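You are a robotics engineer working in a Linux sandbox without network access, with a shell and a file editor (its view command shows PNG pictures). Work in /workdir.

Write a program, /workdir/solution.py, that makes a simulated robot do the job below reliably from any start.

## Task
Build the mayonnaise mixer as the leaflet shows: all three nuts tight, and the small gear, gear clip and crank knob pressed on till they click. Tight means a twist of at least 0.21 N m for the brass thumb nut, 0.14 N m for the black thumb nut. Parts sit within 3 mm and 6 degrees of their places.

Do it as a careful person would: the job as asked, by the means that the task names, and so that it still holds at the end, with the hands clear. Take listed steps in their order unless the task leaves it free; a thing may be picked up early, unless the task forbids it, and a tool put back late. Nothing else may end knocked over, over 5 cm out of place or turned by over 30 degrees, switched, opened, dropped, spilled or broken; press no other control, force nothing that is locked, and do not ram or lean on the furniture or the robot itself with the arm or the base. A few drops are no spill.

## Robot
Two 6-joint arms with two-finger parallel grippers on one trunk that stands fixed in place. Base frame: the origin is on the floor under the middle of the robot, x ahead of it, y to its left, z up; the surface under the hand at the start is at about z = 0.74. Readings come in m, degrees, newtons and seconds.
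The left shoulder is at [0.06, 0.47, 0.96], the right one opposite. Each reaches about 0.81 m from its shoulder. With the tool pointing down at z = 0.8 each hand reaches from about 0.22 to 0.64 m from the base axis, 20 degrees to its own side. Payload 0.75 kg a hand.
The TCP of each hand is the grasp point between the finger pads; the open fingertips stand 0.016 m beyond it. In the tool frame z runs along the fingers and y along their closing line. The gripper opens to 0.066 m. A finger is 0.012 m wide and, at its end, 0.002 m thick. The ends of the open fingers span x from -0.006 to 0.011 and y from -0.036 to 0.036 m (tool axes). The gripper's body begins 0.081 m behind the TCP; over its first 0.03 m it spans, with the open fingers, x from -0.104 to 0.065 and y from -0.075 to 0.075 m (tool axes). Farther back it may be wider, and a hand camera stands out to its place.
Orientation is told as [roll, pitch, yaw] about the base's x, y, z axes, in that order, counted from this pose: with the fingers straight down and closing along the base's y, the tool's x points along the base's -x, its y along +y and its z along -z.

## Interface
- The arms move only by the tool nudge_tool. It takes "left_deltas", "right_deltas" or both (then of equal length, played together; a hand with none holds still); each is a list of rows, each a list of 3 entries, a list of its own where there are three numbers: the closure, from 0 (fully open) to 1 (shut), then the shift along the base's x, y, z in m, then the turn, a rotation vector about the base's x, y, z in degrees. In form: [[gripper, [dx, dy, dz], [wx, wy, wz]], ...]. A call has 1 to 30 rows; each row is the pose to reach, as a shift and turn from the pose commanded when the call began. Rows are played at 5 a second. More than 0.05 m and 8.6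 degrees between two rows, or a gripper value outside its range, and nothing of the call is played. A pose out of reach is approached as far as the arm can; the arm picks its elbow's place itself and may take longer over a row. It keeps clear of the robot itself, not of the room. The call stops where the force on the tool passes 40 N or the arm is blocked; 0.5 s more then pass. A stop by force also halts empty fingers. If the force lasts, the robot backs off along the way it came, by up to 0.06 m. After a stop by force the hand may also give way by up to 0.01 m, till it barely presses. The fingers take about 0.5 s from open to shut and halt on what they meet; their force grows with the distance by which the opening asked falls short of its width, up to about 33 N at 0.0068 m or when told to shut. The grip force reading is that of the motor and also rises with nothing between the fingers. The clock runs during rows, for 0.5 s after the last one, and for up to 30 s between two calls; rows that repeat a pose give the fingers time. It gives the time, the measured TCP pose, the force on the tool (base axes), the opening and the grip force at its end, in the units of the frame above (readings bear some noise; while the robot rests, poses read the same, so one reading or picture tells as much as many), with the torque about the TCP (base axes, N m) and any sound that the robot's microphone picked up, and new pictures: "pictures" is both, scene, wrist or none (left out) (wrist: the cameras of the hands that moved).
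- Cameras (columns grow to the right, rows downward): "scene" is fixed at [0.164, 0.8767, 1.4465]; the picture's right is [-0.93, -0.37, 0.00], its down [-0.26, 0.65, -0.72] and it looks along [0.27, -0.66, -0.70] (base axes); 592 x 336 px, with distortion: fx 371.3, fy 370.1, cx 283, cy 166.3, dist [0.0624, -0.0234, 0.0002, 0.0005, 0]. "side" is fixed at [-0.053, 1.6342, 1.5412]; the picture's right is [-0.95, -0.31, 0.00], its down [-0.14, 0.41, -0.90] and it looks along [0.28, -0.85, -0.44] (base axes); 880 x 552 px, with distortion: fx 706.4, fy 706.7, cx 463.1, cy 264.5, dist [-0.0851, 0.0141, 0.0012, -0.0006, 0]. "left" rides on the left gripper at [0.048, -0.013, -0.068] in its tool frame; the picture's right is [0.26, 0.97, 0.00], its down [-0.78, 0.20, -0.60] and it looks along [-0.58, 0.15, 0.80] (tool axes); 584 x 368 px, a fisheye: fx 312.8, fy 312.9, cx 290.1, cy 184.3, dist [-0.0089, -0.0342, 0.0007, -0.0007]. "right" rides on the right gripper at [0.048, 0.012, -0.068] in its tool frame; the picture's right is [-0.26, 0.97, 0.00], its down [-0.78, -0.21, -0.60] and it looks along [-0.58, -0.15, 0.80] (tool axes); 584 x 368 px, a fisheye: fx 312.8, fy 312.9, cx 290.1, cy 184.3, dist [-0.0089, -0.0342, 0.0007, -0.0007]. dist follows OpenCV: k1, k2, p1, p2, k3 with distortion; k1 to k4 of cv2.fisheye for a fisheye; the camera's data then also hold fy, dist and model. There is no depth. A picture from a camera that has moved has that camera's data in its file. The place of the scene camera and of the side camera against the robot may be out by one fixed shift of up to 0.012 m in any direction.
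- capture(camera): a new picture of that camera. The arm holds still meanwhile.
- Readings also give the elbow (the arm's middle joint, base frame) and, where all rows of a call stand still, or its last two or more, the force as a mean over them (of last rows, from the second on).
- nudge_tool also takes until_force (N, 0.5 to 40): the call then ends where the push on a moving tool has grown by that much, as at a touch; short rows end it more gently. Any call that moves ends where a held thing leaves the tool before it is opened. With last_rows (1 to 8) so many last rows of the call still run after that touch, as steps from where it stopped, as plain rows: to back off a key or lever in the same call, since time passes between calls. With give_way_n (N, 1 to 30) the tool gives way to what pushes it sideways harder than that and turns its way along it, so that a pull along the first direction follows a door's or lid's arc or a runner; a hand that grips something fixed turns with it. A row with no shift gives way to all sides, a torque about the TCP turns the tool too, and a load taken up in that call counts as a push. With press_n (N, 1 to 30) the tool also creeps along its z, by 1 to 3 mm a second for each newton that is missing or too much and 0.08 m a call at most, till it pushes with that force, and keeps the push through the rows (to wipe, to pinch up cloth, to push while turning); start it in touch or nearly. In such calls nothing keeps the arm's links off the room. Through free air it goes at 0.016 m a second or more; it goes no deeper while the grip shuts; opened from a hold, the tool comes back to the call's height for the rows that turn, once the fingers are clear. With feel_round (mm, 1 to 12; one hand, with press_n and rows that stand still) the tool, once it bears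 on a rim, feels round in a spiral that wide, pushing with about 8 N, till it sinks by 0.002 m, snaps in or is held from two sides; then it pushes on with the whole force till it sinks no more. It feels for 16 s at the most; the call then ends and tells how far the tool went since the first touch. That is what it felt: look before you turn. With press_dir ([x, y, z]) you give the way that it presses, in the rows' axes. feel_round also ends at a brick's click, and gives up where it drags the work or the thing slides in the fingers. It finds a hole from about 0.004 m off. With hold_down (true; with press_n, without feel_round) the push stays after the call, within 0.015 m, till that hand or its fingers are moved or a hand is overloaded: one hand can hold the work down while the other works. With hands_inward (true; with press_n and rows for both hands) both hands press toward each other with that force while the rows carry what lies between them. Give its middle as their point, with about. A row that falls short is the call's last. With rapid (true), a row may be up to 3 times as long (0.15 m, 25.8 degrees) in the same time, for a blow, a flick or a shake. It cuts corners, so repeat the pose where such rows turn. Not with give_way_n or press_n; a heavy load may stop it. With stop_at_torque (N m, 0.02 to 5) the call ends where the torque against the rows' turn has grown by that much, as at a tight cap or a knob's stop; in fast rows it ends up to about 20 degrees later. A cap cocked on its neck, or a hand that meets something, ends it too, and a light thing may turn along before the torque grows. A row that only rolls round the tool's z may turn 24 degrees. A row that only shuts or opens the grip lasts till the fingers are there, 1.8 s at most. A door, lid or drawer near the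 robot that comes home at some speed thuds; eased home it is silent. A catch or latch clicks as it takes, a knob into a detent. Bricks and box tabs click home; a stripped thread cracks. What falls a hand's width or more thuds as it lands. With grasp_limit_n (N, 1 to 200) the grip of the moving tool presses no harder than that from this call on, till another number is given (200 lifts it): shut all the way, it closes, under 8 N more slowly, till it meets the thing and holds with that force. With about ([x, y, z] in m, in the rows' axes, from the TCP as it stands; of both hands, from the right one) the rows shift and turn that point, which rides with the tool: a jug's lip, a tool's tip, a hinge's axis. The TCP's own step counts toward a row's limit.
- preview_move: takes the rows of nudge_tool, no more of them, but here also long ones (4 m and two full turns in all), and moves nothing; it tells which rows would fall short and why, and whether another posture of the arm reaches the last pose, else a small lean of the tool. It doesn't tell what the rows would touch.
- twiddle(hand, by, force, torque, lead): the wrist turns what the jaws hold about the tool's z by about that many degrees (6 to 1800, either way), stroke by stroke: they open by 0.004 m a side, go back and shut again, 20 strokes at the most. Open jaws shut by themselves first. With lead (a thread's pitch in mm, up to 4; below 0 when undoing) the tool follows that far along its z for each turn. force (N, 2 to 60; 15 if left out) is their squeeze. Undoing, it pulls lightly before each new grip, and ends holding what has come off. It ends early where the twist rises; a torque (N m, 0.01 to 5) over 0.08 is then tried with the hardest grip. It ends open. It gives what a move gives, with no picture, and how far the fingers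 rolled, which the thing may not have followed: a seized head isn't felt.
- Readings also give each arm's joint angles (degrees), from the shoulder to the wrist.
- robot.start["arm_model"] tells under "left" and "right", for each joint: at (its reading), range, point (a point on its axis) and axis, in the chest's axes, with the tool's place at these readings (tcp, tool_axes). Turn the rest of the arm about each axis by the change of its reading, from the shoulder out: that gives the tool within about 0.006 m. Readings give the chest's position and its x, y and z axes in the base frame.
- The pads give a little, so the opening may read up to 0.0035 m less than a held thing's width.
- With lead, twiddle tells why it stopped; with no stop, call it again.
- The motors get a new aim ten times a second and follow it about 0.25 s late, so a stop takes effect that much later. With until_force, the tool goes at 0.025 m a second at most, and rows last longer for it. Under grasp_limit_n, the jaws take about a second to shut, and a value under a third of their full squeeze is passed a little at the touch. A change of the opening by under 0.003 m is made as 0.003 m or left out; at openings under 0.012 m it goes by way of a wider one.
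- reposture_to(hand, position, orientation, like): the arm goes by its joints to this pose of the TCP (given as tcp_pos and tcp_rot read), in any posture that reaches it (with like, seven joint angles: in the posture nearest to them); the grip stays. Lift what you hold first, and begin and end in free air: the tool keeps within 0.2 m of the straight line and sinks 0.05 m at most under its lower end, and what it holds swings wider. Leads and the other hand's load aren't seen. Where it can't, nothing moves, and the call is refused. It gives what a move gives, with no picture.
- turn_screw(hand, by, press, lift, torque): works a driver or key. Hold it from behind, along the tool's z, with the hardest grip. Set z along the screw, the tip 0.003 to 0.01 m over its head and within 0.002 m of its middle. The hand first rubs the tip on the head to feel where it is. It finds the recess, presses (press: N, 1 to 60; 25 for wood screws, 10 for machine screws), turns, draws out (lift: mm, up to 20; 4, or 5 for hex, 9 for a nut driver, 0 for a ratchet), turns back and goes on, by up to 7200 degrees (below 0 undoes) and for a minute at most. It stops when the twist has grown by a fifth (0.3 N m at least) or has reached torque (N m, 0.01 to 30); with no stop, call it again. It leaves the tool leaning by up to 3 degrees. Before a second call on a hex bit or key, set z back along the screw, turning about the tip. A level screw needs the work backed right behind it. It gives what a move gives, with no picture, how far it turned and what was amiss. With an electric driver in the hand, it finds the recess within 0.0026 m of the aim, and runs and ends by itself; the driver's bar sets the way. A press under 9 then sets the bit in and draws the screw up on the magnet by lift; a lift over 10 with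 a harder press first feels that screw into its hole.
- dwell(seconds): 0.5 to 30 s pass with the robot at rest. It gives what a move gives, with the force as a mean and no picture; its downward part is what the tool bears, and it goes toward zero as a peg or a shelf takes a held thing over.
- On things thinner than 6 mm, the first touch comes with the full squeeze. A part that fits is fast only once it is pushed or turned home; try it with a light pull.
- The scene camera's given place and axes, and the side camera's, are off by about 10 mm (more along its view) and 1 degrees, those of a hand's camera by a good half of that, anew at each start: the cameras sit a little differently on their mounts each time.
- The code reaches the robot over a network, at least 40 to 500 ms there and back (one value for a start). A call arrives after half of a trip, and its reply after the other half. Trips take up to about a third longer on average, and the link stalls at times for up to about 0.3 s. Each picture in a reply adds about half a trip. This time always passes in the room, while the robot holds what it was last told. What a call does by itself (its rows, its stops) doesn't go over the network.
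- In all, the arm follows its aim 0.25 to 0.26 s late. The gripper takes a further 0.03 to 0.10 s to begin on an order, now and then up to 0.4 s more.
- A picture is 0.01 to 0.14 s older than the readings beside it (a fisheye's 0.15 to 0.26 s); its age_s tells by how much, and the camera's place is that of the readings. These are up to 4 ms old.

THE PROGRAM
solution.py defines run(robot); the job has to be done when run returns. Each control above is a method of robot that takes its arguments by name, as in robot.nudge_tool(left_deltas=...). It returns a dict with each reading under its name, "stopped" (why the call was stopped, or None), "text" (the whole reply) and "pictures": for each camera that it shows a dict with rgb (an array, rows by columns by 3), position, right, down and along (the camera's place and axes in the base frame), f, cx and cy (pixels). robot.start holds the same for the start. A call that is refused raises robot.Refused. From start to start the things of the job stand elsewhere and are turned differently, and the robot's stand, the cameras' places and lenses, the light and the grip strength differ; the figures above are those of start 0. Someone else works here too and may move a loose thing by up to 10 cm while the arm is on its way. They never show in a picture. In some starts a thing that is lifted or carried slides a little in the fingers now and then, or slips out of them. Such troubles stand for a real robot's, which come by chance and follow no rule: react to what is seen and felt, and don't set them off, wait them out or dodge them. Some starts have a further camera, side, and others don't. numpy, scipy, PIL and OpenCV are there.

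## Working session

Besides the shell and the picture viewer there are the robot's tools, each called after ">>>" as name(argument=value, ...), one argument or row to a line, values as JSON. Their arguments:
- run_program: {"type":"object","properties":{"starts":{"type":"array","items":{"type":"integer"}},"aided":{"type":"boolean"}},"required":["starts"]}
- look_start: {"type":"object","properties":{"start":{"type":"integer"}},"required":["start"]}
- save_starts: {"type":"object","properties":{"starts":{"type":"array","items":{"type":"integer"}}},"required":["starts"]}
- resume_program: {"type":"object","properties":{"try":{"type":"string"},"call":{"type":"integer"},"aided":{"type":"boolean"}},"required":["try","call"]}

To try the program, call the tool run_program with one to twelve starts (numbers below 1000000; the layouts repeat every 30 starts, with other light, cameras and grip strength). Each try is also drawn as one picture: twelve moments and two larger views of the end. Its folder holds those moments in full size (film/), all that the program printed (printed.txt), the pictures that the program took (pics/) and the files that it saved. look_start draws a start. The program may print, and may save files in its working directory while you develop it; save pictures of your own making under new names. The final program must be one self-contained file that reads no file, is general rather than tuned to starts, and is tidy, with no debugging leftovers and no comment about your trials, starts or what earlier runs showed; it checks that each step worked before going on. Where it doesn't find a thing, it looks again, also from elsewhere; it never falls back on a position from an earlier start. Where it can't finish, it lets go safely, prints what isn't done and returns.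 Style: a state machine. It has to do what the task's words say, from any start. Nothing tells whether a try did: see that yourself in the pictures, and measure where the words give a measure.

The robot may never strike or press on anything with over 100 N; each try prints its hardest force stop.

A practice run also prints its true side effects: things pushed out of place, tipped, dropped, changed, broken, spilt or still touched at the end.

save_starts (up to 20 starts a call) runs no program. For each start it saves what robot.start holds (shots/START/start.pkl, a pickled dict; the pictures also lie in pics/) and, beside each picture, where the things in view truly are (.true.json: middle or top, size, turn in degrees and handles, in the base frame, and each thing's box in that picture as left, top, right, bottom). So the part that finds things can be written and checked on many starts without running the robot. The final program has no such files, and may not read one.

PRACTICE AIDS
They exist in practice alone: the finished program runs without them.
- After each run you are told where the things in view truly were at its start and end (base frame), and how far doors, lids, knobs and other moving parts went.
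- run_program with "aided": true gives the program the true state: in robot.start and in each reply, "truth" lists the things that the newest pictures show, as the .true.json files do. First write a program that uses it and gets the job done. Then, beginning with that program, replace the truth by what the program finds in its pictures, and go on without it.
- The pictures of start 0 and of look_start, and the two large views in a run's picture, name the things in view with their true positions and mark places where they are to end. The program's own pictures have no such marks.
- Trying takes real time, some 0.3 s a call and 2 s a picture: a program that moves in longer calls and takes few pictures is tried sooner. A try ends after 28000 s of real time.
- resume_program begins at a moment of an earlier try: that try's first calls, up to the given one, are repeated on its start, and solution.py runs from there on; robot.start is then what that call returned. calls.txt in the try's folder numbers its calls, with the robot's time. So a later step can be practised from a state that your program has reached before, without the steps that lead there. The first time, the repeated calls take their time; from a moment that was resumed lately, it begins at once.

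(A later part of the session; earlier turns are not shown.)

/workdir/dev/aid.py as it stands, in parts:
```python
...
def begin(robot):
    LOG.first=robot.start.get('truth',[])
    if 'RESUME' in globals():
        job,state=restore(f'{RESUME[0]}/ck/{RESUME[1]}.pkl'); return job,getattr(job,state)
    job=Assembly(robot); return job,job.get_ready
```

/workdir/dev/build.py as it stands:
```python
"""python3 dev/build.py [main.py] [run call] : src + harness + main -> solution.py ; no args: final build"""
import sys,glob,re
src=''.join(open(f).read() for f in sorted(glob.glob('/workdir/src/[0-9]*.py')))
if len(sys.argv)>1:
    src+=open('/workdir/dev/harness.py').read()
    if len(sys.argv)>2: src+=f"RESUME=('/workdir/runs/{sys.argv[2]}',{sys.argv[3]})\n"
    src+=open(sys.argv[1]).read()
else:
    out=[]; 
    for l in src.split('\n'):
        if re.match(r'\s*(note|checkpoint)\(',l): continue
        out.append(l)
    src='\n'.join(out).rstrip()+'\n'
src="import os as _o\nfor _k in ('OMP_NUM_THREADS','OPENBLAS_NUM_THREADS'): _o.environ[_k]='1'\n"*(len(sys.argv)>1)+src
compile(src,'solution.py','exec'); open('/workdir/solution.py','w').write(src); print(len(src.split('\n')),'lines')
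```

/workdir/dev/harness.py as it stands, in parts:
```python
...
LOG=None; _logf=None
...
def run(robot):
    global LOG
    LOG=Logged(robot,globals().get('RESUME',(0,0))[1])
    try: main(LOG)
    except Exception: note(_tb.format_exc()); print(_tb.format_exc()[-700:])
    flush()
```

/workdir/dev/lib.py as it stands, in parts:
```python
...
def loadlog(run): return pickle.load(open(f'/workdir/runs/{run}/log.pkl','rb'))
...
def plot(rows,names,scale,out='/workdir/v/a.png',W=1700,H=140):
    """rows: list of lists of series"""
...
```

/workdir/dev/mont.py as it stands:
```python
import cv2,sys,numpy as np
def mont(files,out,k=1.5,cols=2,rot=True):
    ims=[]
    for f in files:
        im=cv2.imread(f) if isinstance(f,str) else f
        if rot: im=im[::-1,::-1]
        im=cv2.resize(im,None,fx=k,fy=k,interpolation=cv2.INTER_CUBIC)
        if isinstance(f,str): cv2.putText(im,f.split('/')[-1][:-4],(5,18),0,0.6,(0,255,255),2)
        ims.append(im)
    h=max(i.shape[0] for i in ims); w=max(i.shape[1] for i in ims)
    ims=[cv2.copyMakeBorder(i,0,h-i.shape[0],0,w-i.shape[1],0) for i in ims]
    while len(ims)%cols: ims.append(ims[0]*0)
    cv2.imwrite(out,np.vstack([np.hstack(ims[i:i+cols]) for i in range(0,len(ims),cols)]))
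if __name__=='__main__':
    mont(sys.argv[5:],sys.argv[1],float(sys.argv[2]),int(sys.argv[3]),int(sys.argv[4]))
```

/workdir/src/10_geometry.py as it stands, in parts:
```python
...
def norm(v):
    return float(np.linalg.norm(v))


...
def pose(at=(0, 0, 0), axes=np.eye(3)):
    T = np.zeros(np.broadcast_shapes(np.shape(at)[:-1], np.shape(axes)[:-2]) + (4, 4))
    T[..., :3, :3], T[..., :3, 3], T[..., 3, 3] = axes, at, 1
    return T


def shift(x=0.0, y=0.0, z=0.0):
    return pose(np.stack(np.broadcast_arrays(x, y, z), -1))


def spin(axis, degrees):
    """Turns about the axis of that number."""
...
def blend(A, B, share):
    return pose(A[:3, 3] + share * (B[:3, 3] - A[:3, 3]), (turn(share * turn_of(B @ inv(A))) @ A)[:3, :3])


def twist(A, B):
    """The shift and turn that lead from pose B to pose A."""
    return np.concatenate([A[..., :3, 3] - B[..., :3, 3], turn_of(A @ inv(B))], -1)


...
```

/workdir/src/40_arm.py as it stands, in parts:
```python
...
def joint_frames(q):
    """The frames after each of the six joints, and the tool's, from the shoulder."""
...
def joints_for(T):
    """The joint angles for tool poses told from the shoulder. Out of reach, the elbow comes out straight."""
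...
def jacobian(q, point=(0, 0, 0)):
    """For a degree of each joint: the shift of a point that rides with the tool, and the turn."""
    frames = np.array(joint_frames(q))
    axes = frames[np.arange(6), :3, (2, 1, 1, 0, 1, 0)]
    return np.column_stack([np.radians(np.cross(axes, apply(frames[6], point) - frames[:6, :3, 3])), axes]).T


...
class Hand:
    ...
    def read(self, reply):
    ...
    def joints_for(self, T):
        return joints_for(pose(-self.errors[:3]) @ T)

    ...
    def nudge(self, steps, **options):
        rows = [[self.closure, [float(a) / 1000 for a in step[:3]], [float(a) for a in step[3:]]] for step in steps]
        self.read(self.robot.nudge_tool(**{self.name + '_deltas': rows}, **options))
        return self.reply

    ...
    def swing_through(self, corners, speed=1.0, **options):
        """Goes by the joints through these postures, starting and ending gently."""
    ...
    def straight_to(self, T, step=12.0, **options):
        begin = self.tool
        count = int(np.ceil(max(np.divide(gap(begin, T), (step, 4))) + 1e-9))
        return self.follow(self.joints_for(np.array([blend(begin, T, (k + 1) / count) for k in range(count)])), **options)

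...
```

View /workdir/v/a.png

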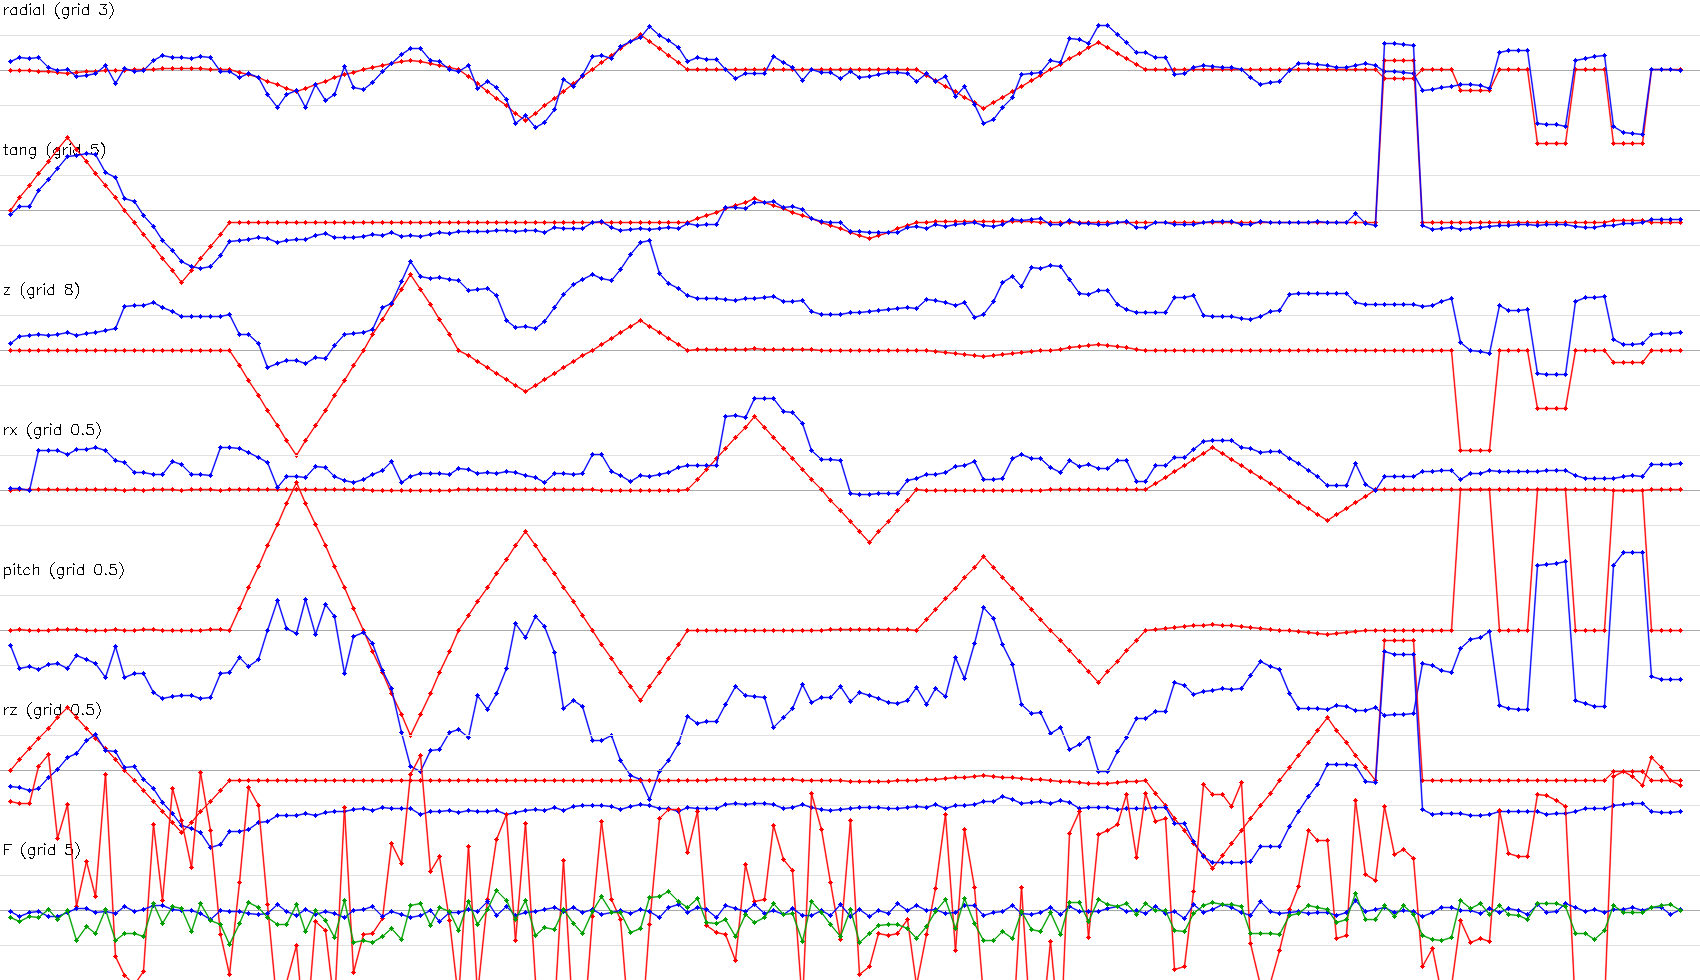

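```bash
cd /workdir && cat > dev/t.py <<'E'
exec(open('/workdir/dev/lib.py').read())
R=pickle.load(open('/workdir/runs/010_start3/rec.pkl','rb')); C=loadlog('010_start3')['calls'][-len(R):]
qc=np.array([r[1] for r in R]); q=np.array([r[2] for r in R])
W=np.array([np.r_[c['rep']['left_contact_force'],c['rep']['left_torque']] for c in C])
def Jm(q):
    J=jacobian(q); return np.vstack([J[:3]*180/np.pi/1000,J[3:]])
tau=np.array([-Jm(a).T@w for a,w in zip(q,W)])
print('tau sd',tau.std(0),'range',tau.min(0),tau.max(0))
d=qc-q
for j in range(6):
    A=np.column_stack([d[:,j],np.ones(len(d))]); k=np.linalg.lstsq(A,tau[:,j],rcond=None)[0]; print(j,k,(tau[:,j]-A@k).std())
plot([[tau[:,j]/tau[:,j].std(),(d[:,j]-d[:,j].mean())/d[:,j].std()] for j in range(6)],[f'j{j+1} tau, cmd-q' for j in range(6)],1.5)
print(C[30]['rep']['text'][-500:])
E
python3 dev/t.py
```

```text
tau sd [0.37 1.5  2.53 0.1  2.14 0.06] range [-0.89 -3.46 -4.61 -0.22 -3.72 -0.14] [1.09 2.02 3.95 0.28 3.89 0.13]
0 [0.72 0.06] 0.3653337068429463
1 [-0.13 -0.49] 1.4942092291060156
2 [-0.16 -0.06] 2.525266721115875
3 [0.09 0.06] 0.09712903294864657
4 [ 2.43 -0.75] 1.8353484318712041
5 [0.15 0.06] 0.05105287037747881
8, 8.4]
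left_elbow: [0.223, 0.252, 1.0988]
right_tcp_pos: [0.2501, -0.4129, 1.156]
right_tcp_rot: [1.2, -13.0, 13.4]
right_contact_force: [-0.3, -0.6, 0.0]
right_torque: [0.0, 0.01, 0.05]
right_opening: 0.066
right_grasp_force: 0.1
right_joint angles: [16.1, -35.3, 0.0, 103.5, 0.6, 98.8, 2.7]
right_elbow: [-0.06, -0.505, 1.2392]
left joints allow a turn about the tool's z of: [180.0, -160.0]
chest position: [-0.0001, 0.0001, 0.9598]
chest axes: [[1.0, 0.0, 0.0], [0.0, 1.0, 0.0], [0.0, 0.0, 1.0]]
```

View /workdir/v/a.png

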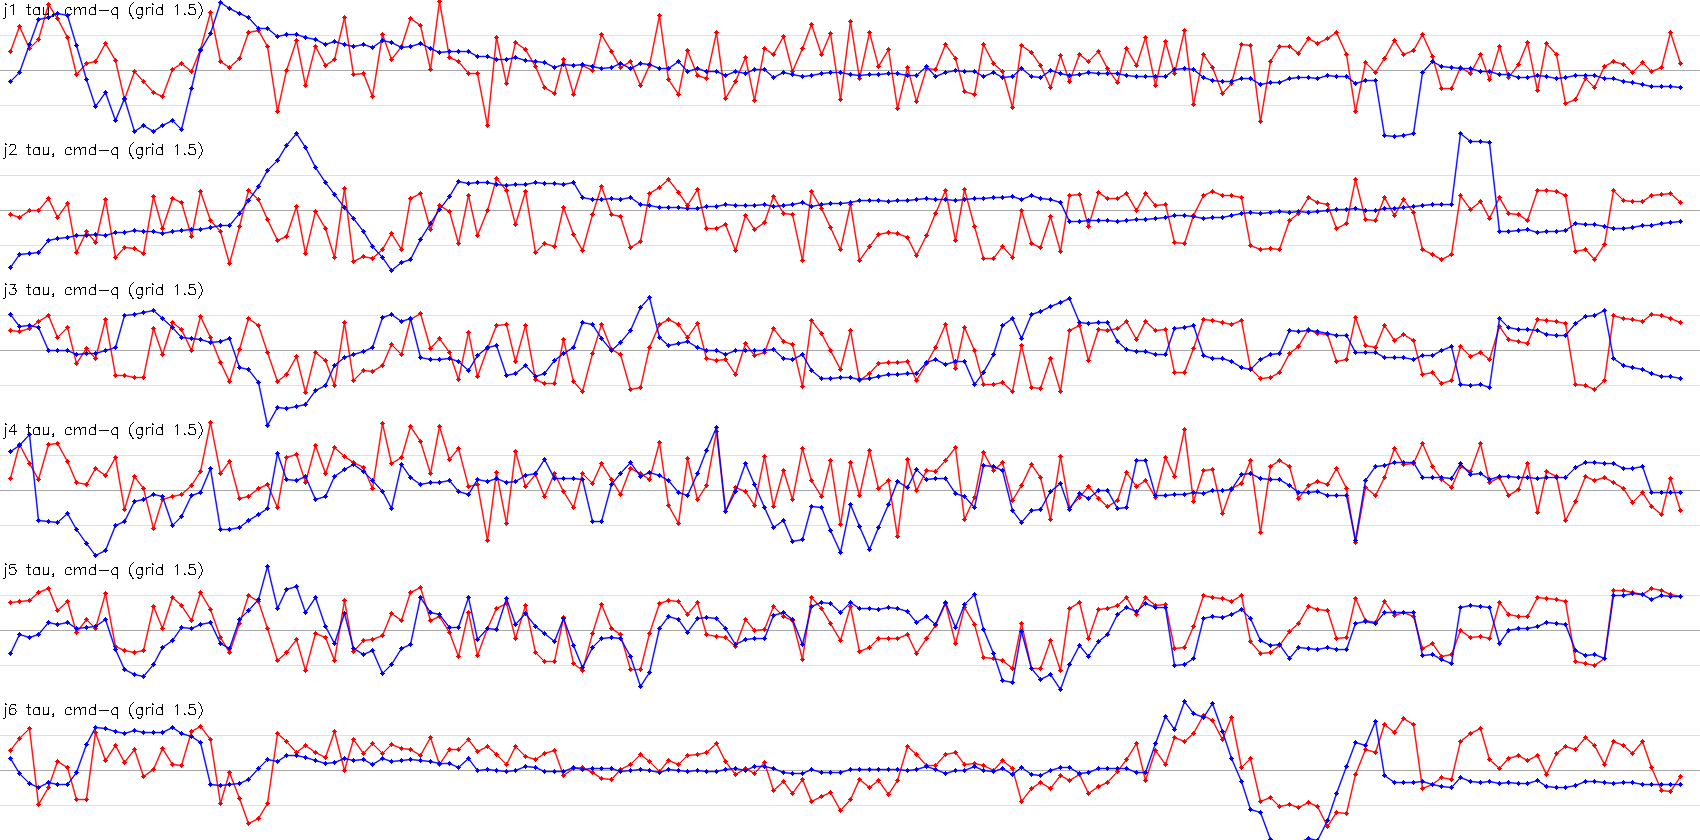

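```bash
cd /workdir && python3 - <<'E'
p='dev/build.py'; s=open(p).read()
s=s.replace('''    if len(sys.argv)>2: src+=f"RESUME=('/workdir/runs/{sys.argv[2]}',{sys.argv[3]})\\n"
''','''    if len(sys.argv)>2:
        import pickle
        class U(pickle.Unpickler): pass
        L=[]
        for run,n in zip(sys.argv[2::2],sys.argv[3::2]):
            c=[c for c in pickle.load(open(f'/workdir/runs/{run}/log.pkl','rb'))['calls'] if c['n']<=int(n) and 'left_tcp_pos' in c['rep']][-1]['rep']
            L.append((f'/workdir/runs/{run}',int(n),list(c['left_tcp_pos'])+list(c['right_tcp_pos'])))
        src+=f"RESUMES={L}\\n"
''')
open(p,'w').write(s)
p='dev/harness.py'; s=open(p).read()
s=s.replace('''    global LOG
''','''    global LOG,RESUME
    if 'RESUMES' in globals() and robot.start['t']>0:
        RESUME=min(RESUMES,key=lambda r:norm(np.subtract(r[2],list(robot.start['left_tcp_pos'])+list(robot.start['right_tcp_pos']))))
''')
open(p,'w').write(s)
E
cat > dev/m_stair.py <<'E'
exec(open('/workdir/dev/aid.py').read())
def main(robot):
    job,state=begin(robot); h=job.hand; rec=[]; Tc=None
    def cmd(Ts,tag=None,**o):
        nonlocal Tc
        h.nudge([twist(T,Tc) for T in Ts],**o); Tc=Ts[-1]
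        rec.append((tag,Tc.copy(),h.reading.copy(),np.r_[h.reply[h.name+'_contact_force'],h.reply[h.name+'_torque']],h.reply['t'],h.reply['stopped']))
    if '20' in RESUME[0][-3:]:
        T0=Tc=joint_frames(h.reading)[-1]
        for d in [(0,0,0),(6,0,-5),(12,0,-5),(18,0,-5),(-6,0,-5),(-12,0,-5),(-18,0,-5),(0,6,-5),(0,12,-5),(0,18,-5),(0,-6,-5),(0,-12,-5),(0,-18,-5),(0,0,-6),(0,0,-12),(0,0,-18),(0,0,-24),(0,0,-30),(0,0,-36),(0,0,-18),(0,0,0)]:
            cmd([blend(Tc,pose(d)@T0,k) for k in(.33,.66,1,1)],d)
        for a in (2,4,-2,-4,0): cmd([T0@spin(2,a)]*2,('roll',a))
    else:
        h.straight_to(shift(z=40)@h.tool)
        for posture in (0,1):
            if posture: h.swing_through([h.joints+(0,-22,32,0,-10,0)])
            T0=Tc=joint_frames(h.reading)[-1]
            for k in range(10): cmd([T0@spin(2,.001*(k%2))],'tiny')
            for k in range(12): cmd([T0@spin(2,.3*(k%2))],'roll')
            for k in range(12): cmd([T0@spin(2,.3*(k%2))]*4,'roll rest')
            for k in range(12): cmd([shift(z=z)@T0 for z in (8,14,14,10,6,3,0)],'loop')
            for k in range(10): cmd([shift(z=z)@T0 for z in (8,14,14,12,10,8,6,5,4,3,2,1,0,0,0)],'slow loop')
    _pk.dump(rec,open('rec.pkl','wb'))
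E
python3 dev/build.py dev/m_stair.py 009_start3 59 009_start20 100
```

```text
1403 lines
```

>>> resume_program(
  try="runs/009_start3",
  call=59,
  aided=true,
)

```text
start 3: the program ran to its end; ended at 397 s after 114 calls; force stops 0; side effects: mixer beater is still touched; picture: runs/011_start3/film.png
truly, at the start (base frame, m): mixer jar middle [0.495, 0.182, 0.789], turned -6.0 degrees; beater middle [0.343, 0.159, 0.808], turned 159.0 degrees; splash collar middle [0.587, 0.34, 0.755], turned -80.0 degrees; gear deck middle [0.505, -0.302, 0.785], turned -90.0 degrees; middle gear middle [0.668, -0.434, 0.745], turned 31.0 degrees; large gear middle [0.349, -0.242, 0.763], turned -90.0 degrees; oil dripper middle [0.413, 0.408, 0.754], turned 10.0 degrees; drip needle middle [0.297, 0.279, 0.755], turned -116.0 degrees; lemon dripper middle [0.343, 0.365, 0.766], turned 131.0 degrees; drip needle middle [0.501, 0.392, 0.746], turned 41.0 degrees; brass thumb nut middle [0.299, -0.38, 0.759], turned -149.0 degrees; brass thumb nut middle [0.313, -0.163, 0.759], turned 83.0 degrees; small gear middle [0.545, -0.224, 0.762], turned -90.0 degrees; gear clip middle [0.356, -0.139, 0.759], turned 43.0 degrees; black thumb nut middle [0.34, -0.052, 0.759], turned -90.0 degrees; crank knob middle [0.376, 0.081, 0.762], turned -178.0 degrees
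truly, at the end (base frame, m): mixer jar middle [0.464, -0.051, 0.807], turned -65.0 degrees; beater middle [0.422, 0.009, 0.946], turned 72.0 degrees; splash collar middle [0.587, 0.34, 0.755], turned -80.0 degrees; gear deck middle [0.505, -0.302, 0.785], turned -90.0 degrees; middle gear middle [0.668, -0.434, 0.745], turned 31.0 degrees; large gear middle [0.349, -0.242, 0.763], turned -90.0 degrees; oil dripper middle [0.413, 0.408, 0.754], turned 10.0 degrees; drip needle middle [0.297, 0.279, 0.755], turned -116.0 degrees; lemon dripper middle [0.343, 0.365, 0.766], turned 131.0 degrees; drip needle middle [0.501, 0.392, 0.746], turned 41.0 degrees; brass thumb nut middle [0.299, -0.38, 0.759], turned -149.0 degrees; brass thumb nut middle [0.313, -0.163, 0.759], turned 83.0 degrees; small gear middle [0.545, -0.224, 0.762], turned -90.0 degrees; gear clip middle [0.356, -0.139, 0.759], turned 43.0 degrees; black thumb nut middle [0.34, -0.052, 0.759], turned -90.0 degrees; crank knob middle [0.376, 0.081, 0.762], turned -178.0 degrees
```

>>> resume_program(
  try="runs/009_start20",
  call=100,
  aided=true,
)

```text
start 20: the program ran to its end; ended at 352 s after 26 calls; force stops 0; side effects: mixer deck is still touched; picture: runs/012_start20/film.png
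truly, at the start (base frame, m): mixer jar middle [0.475, 0.038, 0.789], turned -90.0 degrees; beater middle [0.31, 0.022, 0.808], turned 179.0 degrees; splash collar middle [0.475, 0.183, 0.759], turned -90.0 degrees; gear deck middle [0.455, -0.402, 0.785], turned -90.0 degrees; middle gear middle [0.672, -0.423, 0.745], turned 30.0 degrees; large gear middle [0.299, -0.342, 0.763], turned -90.0 degrees; oil dripper middle [0.455, 0.28, 0.766], turned -88.0 degrees; drip needle middle [0.335, 0.116, 0.758], turned -1.0 degrees; lemon dripper middle [0.345, 0.236, 0.778], turned 47.0 degrees; drip needle middle [0.392, 0.146, 0.758], turned 170.0 degrees; brass thumb nut middle [0.274, -0.459, 0.759], turned -130.0 degrees; brass thumb nut middle [0.281, -0.539, 0.759], turned 130.0 degrees; small gear middle [0.495, -0.324, 0.762], turned -90.0 degrees; gear clip middle [0.311, -0.198, 0.759], turned 35.0 degrees; black thumb nut middle [0.294, -0.134, 0.759], turned -92.0 degrees; crank knob middle [0.29, -0.087, 0.781], turned -90.0 degrees
truly, at the end (base frame, m): mixer jar middle [0.416, -0.149, 0.807], turned -137.0 degrees; beater middle [0.416, -0.15, 0.831], turned 176.0 degrees; splash collar middle [0.417, -0.15, 0.845], turned -59.0 degrees; gear deck middle [0.45, -0.151, 0.887], turned -90.0 degrees; middle gear middle [0.672, -0.423, 0.745], turned 30.0 degrees; large gear middle [0.3, -0.341, 0.763], turned -90.0 degrees; oil dripper middle [0.455, 0.28, 0.766], turned -88.0 degrees; drip needle middle [0.334, 0.117, 0.758], turned -1.0 degrees; lemon dripper middle [0.346, 0.237, 0.778], turned 47.0 degrees; drip needle middle [0.394, 0.147, 0.758], turned 170.0 degrees; brass thumb nut middle [0.275, -0.458, 0.759], turned -130.0 degrees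; brass thumb nut middle [0.283, -0.538, 0.759], turned 130.0 degrees; small gear middle [0.496, -0.323, 0.762], turned -90.0 degrees; gear clip middle [0.312, -0.197, 0.759], turned 35.0 degrees; black thumb nut middle [0.295, -0.133, 0.759], turned -92.0 degrees; crank knob middle [0.291, -0.086, 0.781], turned -90.0 degrees
```

```bash
cd /workdir && cat > dev/t.py <<'E'
exec(open('/workdir/dev/lib.py').read())
R=pickle.load(open('/workdir/runs/011_start3/rec.pkl','rb'))
for half in (R[:56],R[56:]):
    print('q',half[0][2]); B=spin(2,-half[0][2][0])
    for tag in ('tiny','roll','roll rest','loop','slow loop'):
        rs=[r for r in half if r[0]==tag]; e=np.array([twist(B@joint_frames(r[2])[-1],B@r[1]) for r in rs]); F=np.array([B[:3,:3]@r[3][:3] for r in rs])
        print(tag.ljust(10),'dt',round(np.diff([r[4] for r in rs]).mean(),1),'mean',e.mean(0),'sd',e.std(0),'Fsd',F.std(0)); 
        if 'loop' in tag: print('     rad',e[:,0],'\n     z',e[:,2])
R=pickle.load(open('/workdir/runs/012_start20/rec.pkl','rb'))
def Jm(q):
    J=jacobian(q); return np.vstack([J[:3]*180/np.pi/1000,J[3:]])
print(R[0][2])
for r in R:
    d=joints_for(r[1])-r[2]; print(r[0],twist(joint_frames(r[2])[-1],R[0][1])[:3],'W',r[3],'dq',d,'tau',-Jm(r[2]).T@np.r_[r[3][:3],0,0,0],r[5] or '')
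E
python3 dev/t.py
```

```text
q [-53.03  52.56  36.31   3.7   65.26  -8.64]
tiny       dt 0.9 mean [ 0.46  0.28  2.31  0.02 -0.25  0.01] sd [0.17 0.16 1.09 0.01 0.09 0.01] Fsd [2.13 0.53 0.64]
roll       dt 1.0 mean [ 0.97  1.02  5.14  0.23 -0.54 -0.15] sd [0.33 0.17 1.25 0.1  0.12 0.14] Fsd [7.11 0.55 1.41]
roll rest  dt 1.5 mean [-0.46  0.64  4.74  0.29 -0.5  -0.19] sd [0.59 0.16 0.98 0.07 0.09 0.13] Fsd [8.15 0.33 1.35]
loop       dt 2.2 mean [ 1.05  0.4  12.37  0.36 -1.24 -0.32] sd [0.68 0.17 2.81 0.01 0.25 0.03] Fsd [3.38 0.41 0.9 ]
     rad [ 1.33  1.37  1.88  0.45 -0.41  1.37  1.7   1.36  1.44  1.47  0.04  0.64] 
     z [12.5  11.71 15.7   9.1   7.1  14.2  14.5  14.6  14.6  14.9   7.9  11.6 ]
slow loop  dt 3.7 mean [ 1.22  0.1  12.22  0.35 -1.27 -0.33] sd [0.59 0.15 2.29 0.02 0.22 0.01] Fsd [2.44 0.5  0.92]
     rad [ 1.32  1.98  0.92  1.81  2.01  1.03  0.84 -0.06  1.26  1.08] 
     z [13.3  17.1  11.21 13.9  13.6  11.2  10.31  8.2  11.3  12.1 ]
q [-53.13  30.3   69.68   3.99  54.31  -8.63]
tiny       dt 0.9 mean [-0.89 -0.14  0.08  0.02  0.05 -0.01] sd [0.18 0.06 0.27 0.   0.02 0.  ] Fsd [1.46 0.3  0.48]
roll       dt 1.0 mean [-1.23 -0.13  1.14 -0.04 -0.09  0.04] sd [0.07 0.1  0.39 0.08 0.05 0.13] Fsd [2.59 0.43 1.24]
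roll rest  dt 1.6 mean [-2.34 -0.27  3.09 -0.05  0.02 -0.1 ] sd [0.51 0.1  0.78 0.07 0.15 0.17] Fsd [3.44 0.47 1.04]
loop       dt 2.1 mean [-0.23 -0.22  8.81  0.11 -0.71 -0.28] sd [0.36 0.12 1.24 0.04 0.11 0.03] Fsd [0.86 0.41 0.41]
     rad [-0.26 -0.64 -0.13 -0.03 -0.15 -0.03  0.35 -0.55 -0.32 -0.4   0.31 -0.92] 
     z [ 7.6   7.19  8.89  8.69  8.49  8.99 10.39  8.09  8.59  8.29 12.09  8.39]
slow loop  dt 3.7 mean [-0.54  0.02 10.26  0.09 -0.84 -0.25] sd [0.16 0.13 0.85 0.01 0.07 0.03] Fsd [1.59 0.49 0.65]
     rad [-0.78 -0.55 -0.36 -0.66 -0.64 -0.51 -0.52 -0.23 -0.71 -0.46] 
     z [ 8.89  9.89 10.68  9.89  9.1  10.69 10.59 11.39  9.89 11.59]
[37.85 37.08 70.75  5.08 76.67 36.53]
(0, 0, 0) [-0.2  -0.   -0.01] W [ 6.9   4.5   7.4  -0.3   0.3  -0.08] dq [-0.01  0.05 -0.09 -0.01  0.07 -0.  ] tau [ 0.48  4.41  4.38 -0.03  1.52 -0.  ] 
(6, 0, -5) [ 0.01  0.09 -0.1 ] W [-12.6  -10.9    8.2    0.35  -0.18  -0.17] dq [-0.4   1.15 -1.11 -0.07 -0.22 -0.39] tau [ 0.15  2.64 -2.61  0.12 -3.45 -0.  ] 
(12, 0, -5) [ 0.39  0.29 -0.5 ] W [-19.5  -13.8   12.1    0.3   -0.2   -0.31] dq [-0.72  1.23 -1.43 -0.25 -1.05 -0.69] tau [-0.94  3.95 -3.61 -0.28 -5.   -0.  ] 
(18, 0, -5) [ 2.09  1.39 -0.82] W [-24.2  -16.    14.5    0.18  -0.18  -0.36] dq [-1.05  1.26 -1.63 -0.38 -1.59 -0.89] tau [-1.6   4.72 -4.33 -0.52 -6.09  0.  ] 
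(-6, 0, -5) [ 0.3   0.19 -0.9 ] W [12.3   7.8   9.6  -0.32  0.27  0.2 ] dq [0.35 0.16 0.61 0.19 0.45 0.37] tau [ 0.94  6.07  6.89  0.04  2.79 -0.  ] 
(-12, 0, -5) [-0.5  -0.01 -0.81] W [16.1   9.7   7.3  -0.35  0.26  0.22] dq [ 0.67 -0.11  1.15  0.39  0.86  0.51] tau [1.43 5.29 7.55 0.23 3.67 0.  ] 
(-18, 0, -5) [-1.11 -0.41 -0.41] W [23.8  13.4   5.   -0.35  0.28  0.24] dq [ 1.04 -0.15  1.34  0.53  1.68  0.46] tau [2.48 4.86 9.48 0.57 5.39 0.  ] 
(0, 6, -5) [-0.51  1.1  -1.4 ] W [ -9.6  -10.7    8.3    0.41  -0.17   0.06] dq [ 0.3   1.12 -1.27  0.26  0.35  0.03] tau [ 1.02  2.89 -1.89  0.43 -2.94  0.  ] 
(0, 12, -5) [ 0.31  1.6  -1.6 ] W [-13.2  -14.5    9.3    0.48  -0.14   0.08] dq [ 0.81  1.11 -1.36  0.36 -0.39  0.56] tau [ 1.32  2.93 -3.09  0.59 -4.    0.  ] 
(0, 18, -5) [ 0.6   1.79 -1.91] W [-16.7  -19.2   11.2    0.4   -0.07   0.21] dq [ 1.3   1.25 -1.72  0.48 -0.98  0.82] tau [ 2.01  3.38 -4.17  0.89 -5.19  0.  ] 
(0, -6, -5) [-0.11  0.58 -2.31] W [10.2   8.7   8.   -0.47  0.16 -0.14] dq [-0.61  0.33  0.02 -0.02  1.   -0.42] tau [-0.07  5.2   6.14 -0.32  2.58 -0.  ] 
(0, -12, -5) [-0.6  -0.51 -2.41] W [12.   14.2   6.2  -0.6   0.13 -0.35] dq [-1.01 -0.02  0.62 -0.25  1.02 -0.84] tau [-1.61  4.72  7.1  -0.95  3.54  0.  ] 
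(0, -18, -5) [-0.71 -0.81 -2.51] W [17.4  19.4   4.2  -0.65  0.09 -0.47] dq [-1.46 -0.21  0.96 -0.52  1.57 -1.11] tau [-1.88  4.4   8.82 -1.13  5.06  0.  ] 
(0, 0, -6) [-0.5  -0.31 -2.91] W [-8.1  -7.2   6.5   0.57 -0.07  0.05] dq [ 0.15  0.78 -0.78 -0.43  0.6   0.49] tau [ 0.17  2.26 -1.43  0.09 -2.24 -0.  ] 
(0, 0, -12) [-0.4  -0.21 -2.91] W [-3.4  -4.7  13.    0.17  0.37  0.1 ] dq [ 0.15  1.17 -0.28 -0.41 -0.29  0.41] tau [ 0.71  5.98  1.88  0.12 -1.28 -0.  ] 
(0, 0, -18) [ 0.59  0.38 -3.41] W [-0.1  -2.2  20.8  -0.36  0.43  0.06] dq [ 0.08  1.61  0.08 -0.17 -0.72  0.23] tau [ 0.81 10.26  5.24 -0.02 -0.54  0.  ] 
(0, 0, -24) [ 1.29  0.7  -3.8 ] W [-0.8  -2.2  27.2  -0.44  0.51  0.04] dq [ 0.08  2.11  0.32 -0.12 -1.14  0.11] tau [ 0.59 13.43  6.84 -0.21 -0.7   0.  ] 
(0, 0, -30) [ 1.5   0.8  -4.21] W [-3.6  -4.6  31.1  -0.42  0.51  0.06] dq [ 0.08  2.64  0.49 -0.07 -1.66  0.03] tau [ 0.62 15.05  6.82 -0.21 -1.46  0.  ] 
(0, 0, -36) [  3.4    1.09 -15.21] W [-7.   -6.2  21.5  -0.12  0.08 -0.06] dq [ 0.14  2.24  0.24  0.02 -0.68  0.04] tau [ 0.15  9.84  3.01 -0.17 -2.07 -0.  ] 
(0, 0, -18) [  1.49   0.48 -15.02] W [-2.7  -4.9   3.5   0.54 -0.18 -0.03] dq [ 0.12  0.64 -0.52 -0.18  0.86  0.27] tau [ 1.02  1.23 -0.61  0.4  -1.06 -0.  ] 
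(0, 0, 0) [ 1.59 -0.32 -9.61] W [-0.5  -0.3  -7.2   0.13 -0.34 -0.12] dq [ 0.14 -0.8  -0.47 -0.03  1.36  0.18] tau [-0.04 -3.66 -2.1   0.11 -0.   -0.  ] 
('roll', 2) [ 1.98 -0.63 -9.61] W [ 5.9   3.   -6.2   0.17  0.06  0.59] dq [ 0.04 -0.81 -0.44  0.37  1.36  1.38] tau [ 0.73 -2.47  0.26  0.3   1.4  -0.  ] 
('roll', 4) [ 1.78 -0.72 -9.51] W [ 6.3   2.2  -5.2   0.3  -0.19  1.18] dq [-0.02 -0.8  -0.43  0.53  1.29  2.18] tau [ 1.16 -1.99  0.48  0.45  1.35 -0.  ] 
('roll', -2) [ 1.29 -0.02 -9.31] W [10.4   9.   -3.8  -0.28  0.05 -0.8 ] dq [ 0.04 -0.79 -0.44  0.11  1.29 -1.59] tau [-0.14 -0.57  3.05 -0.16  2.79 -0.  ] 
('roll', -4) [ 0.9  0.2 -9.3] W [ 7.5   8.5  -4.1  -0.34 -0.11 -1.25] dq [ 0.15 -0.78 -0.49 -0.31  1.29 -2.29] tau [-0.87 -0.97  2.2  -0.41  2.27  0.  ] 
('roll', 0) [ 0.29 -0.11 -9.5 ] W [ 9.3   6.2  -2.5   0.13 -0.05  0.27] dq [ 0.06 -0.81 -0.46 -0.09  1.1   0.84] tau [ 0.59 -0.17  2.64  0.13  2.27 -0.  ] 
```

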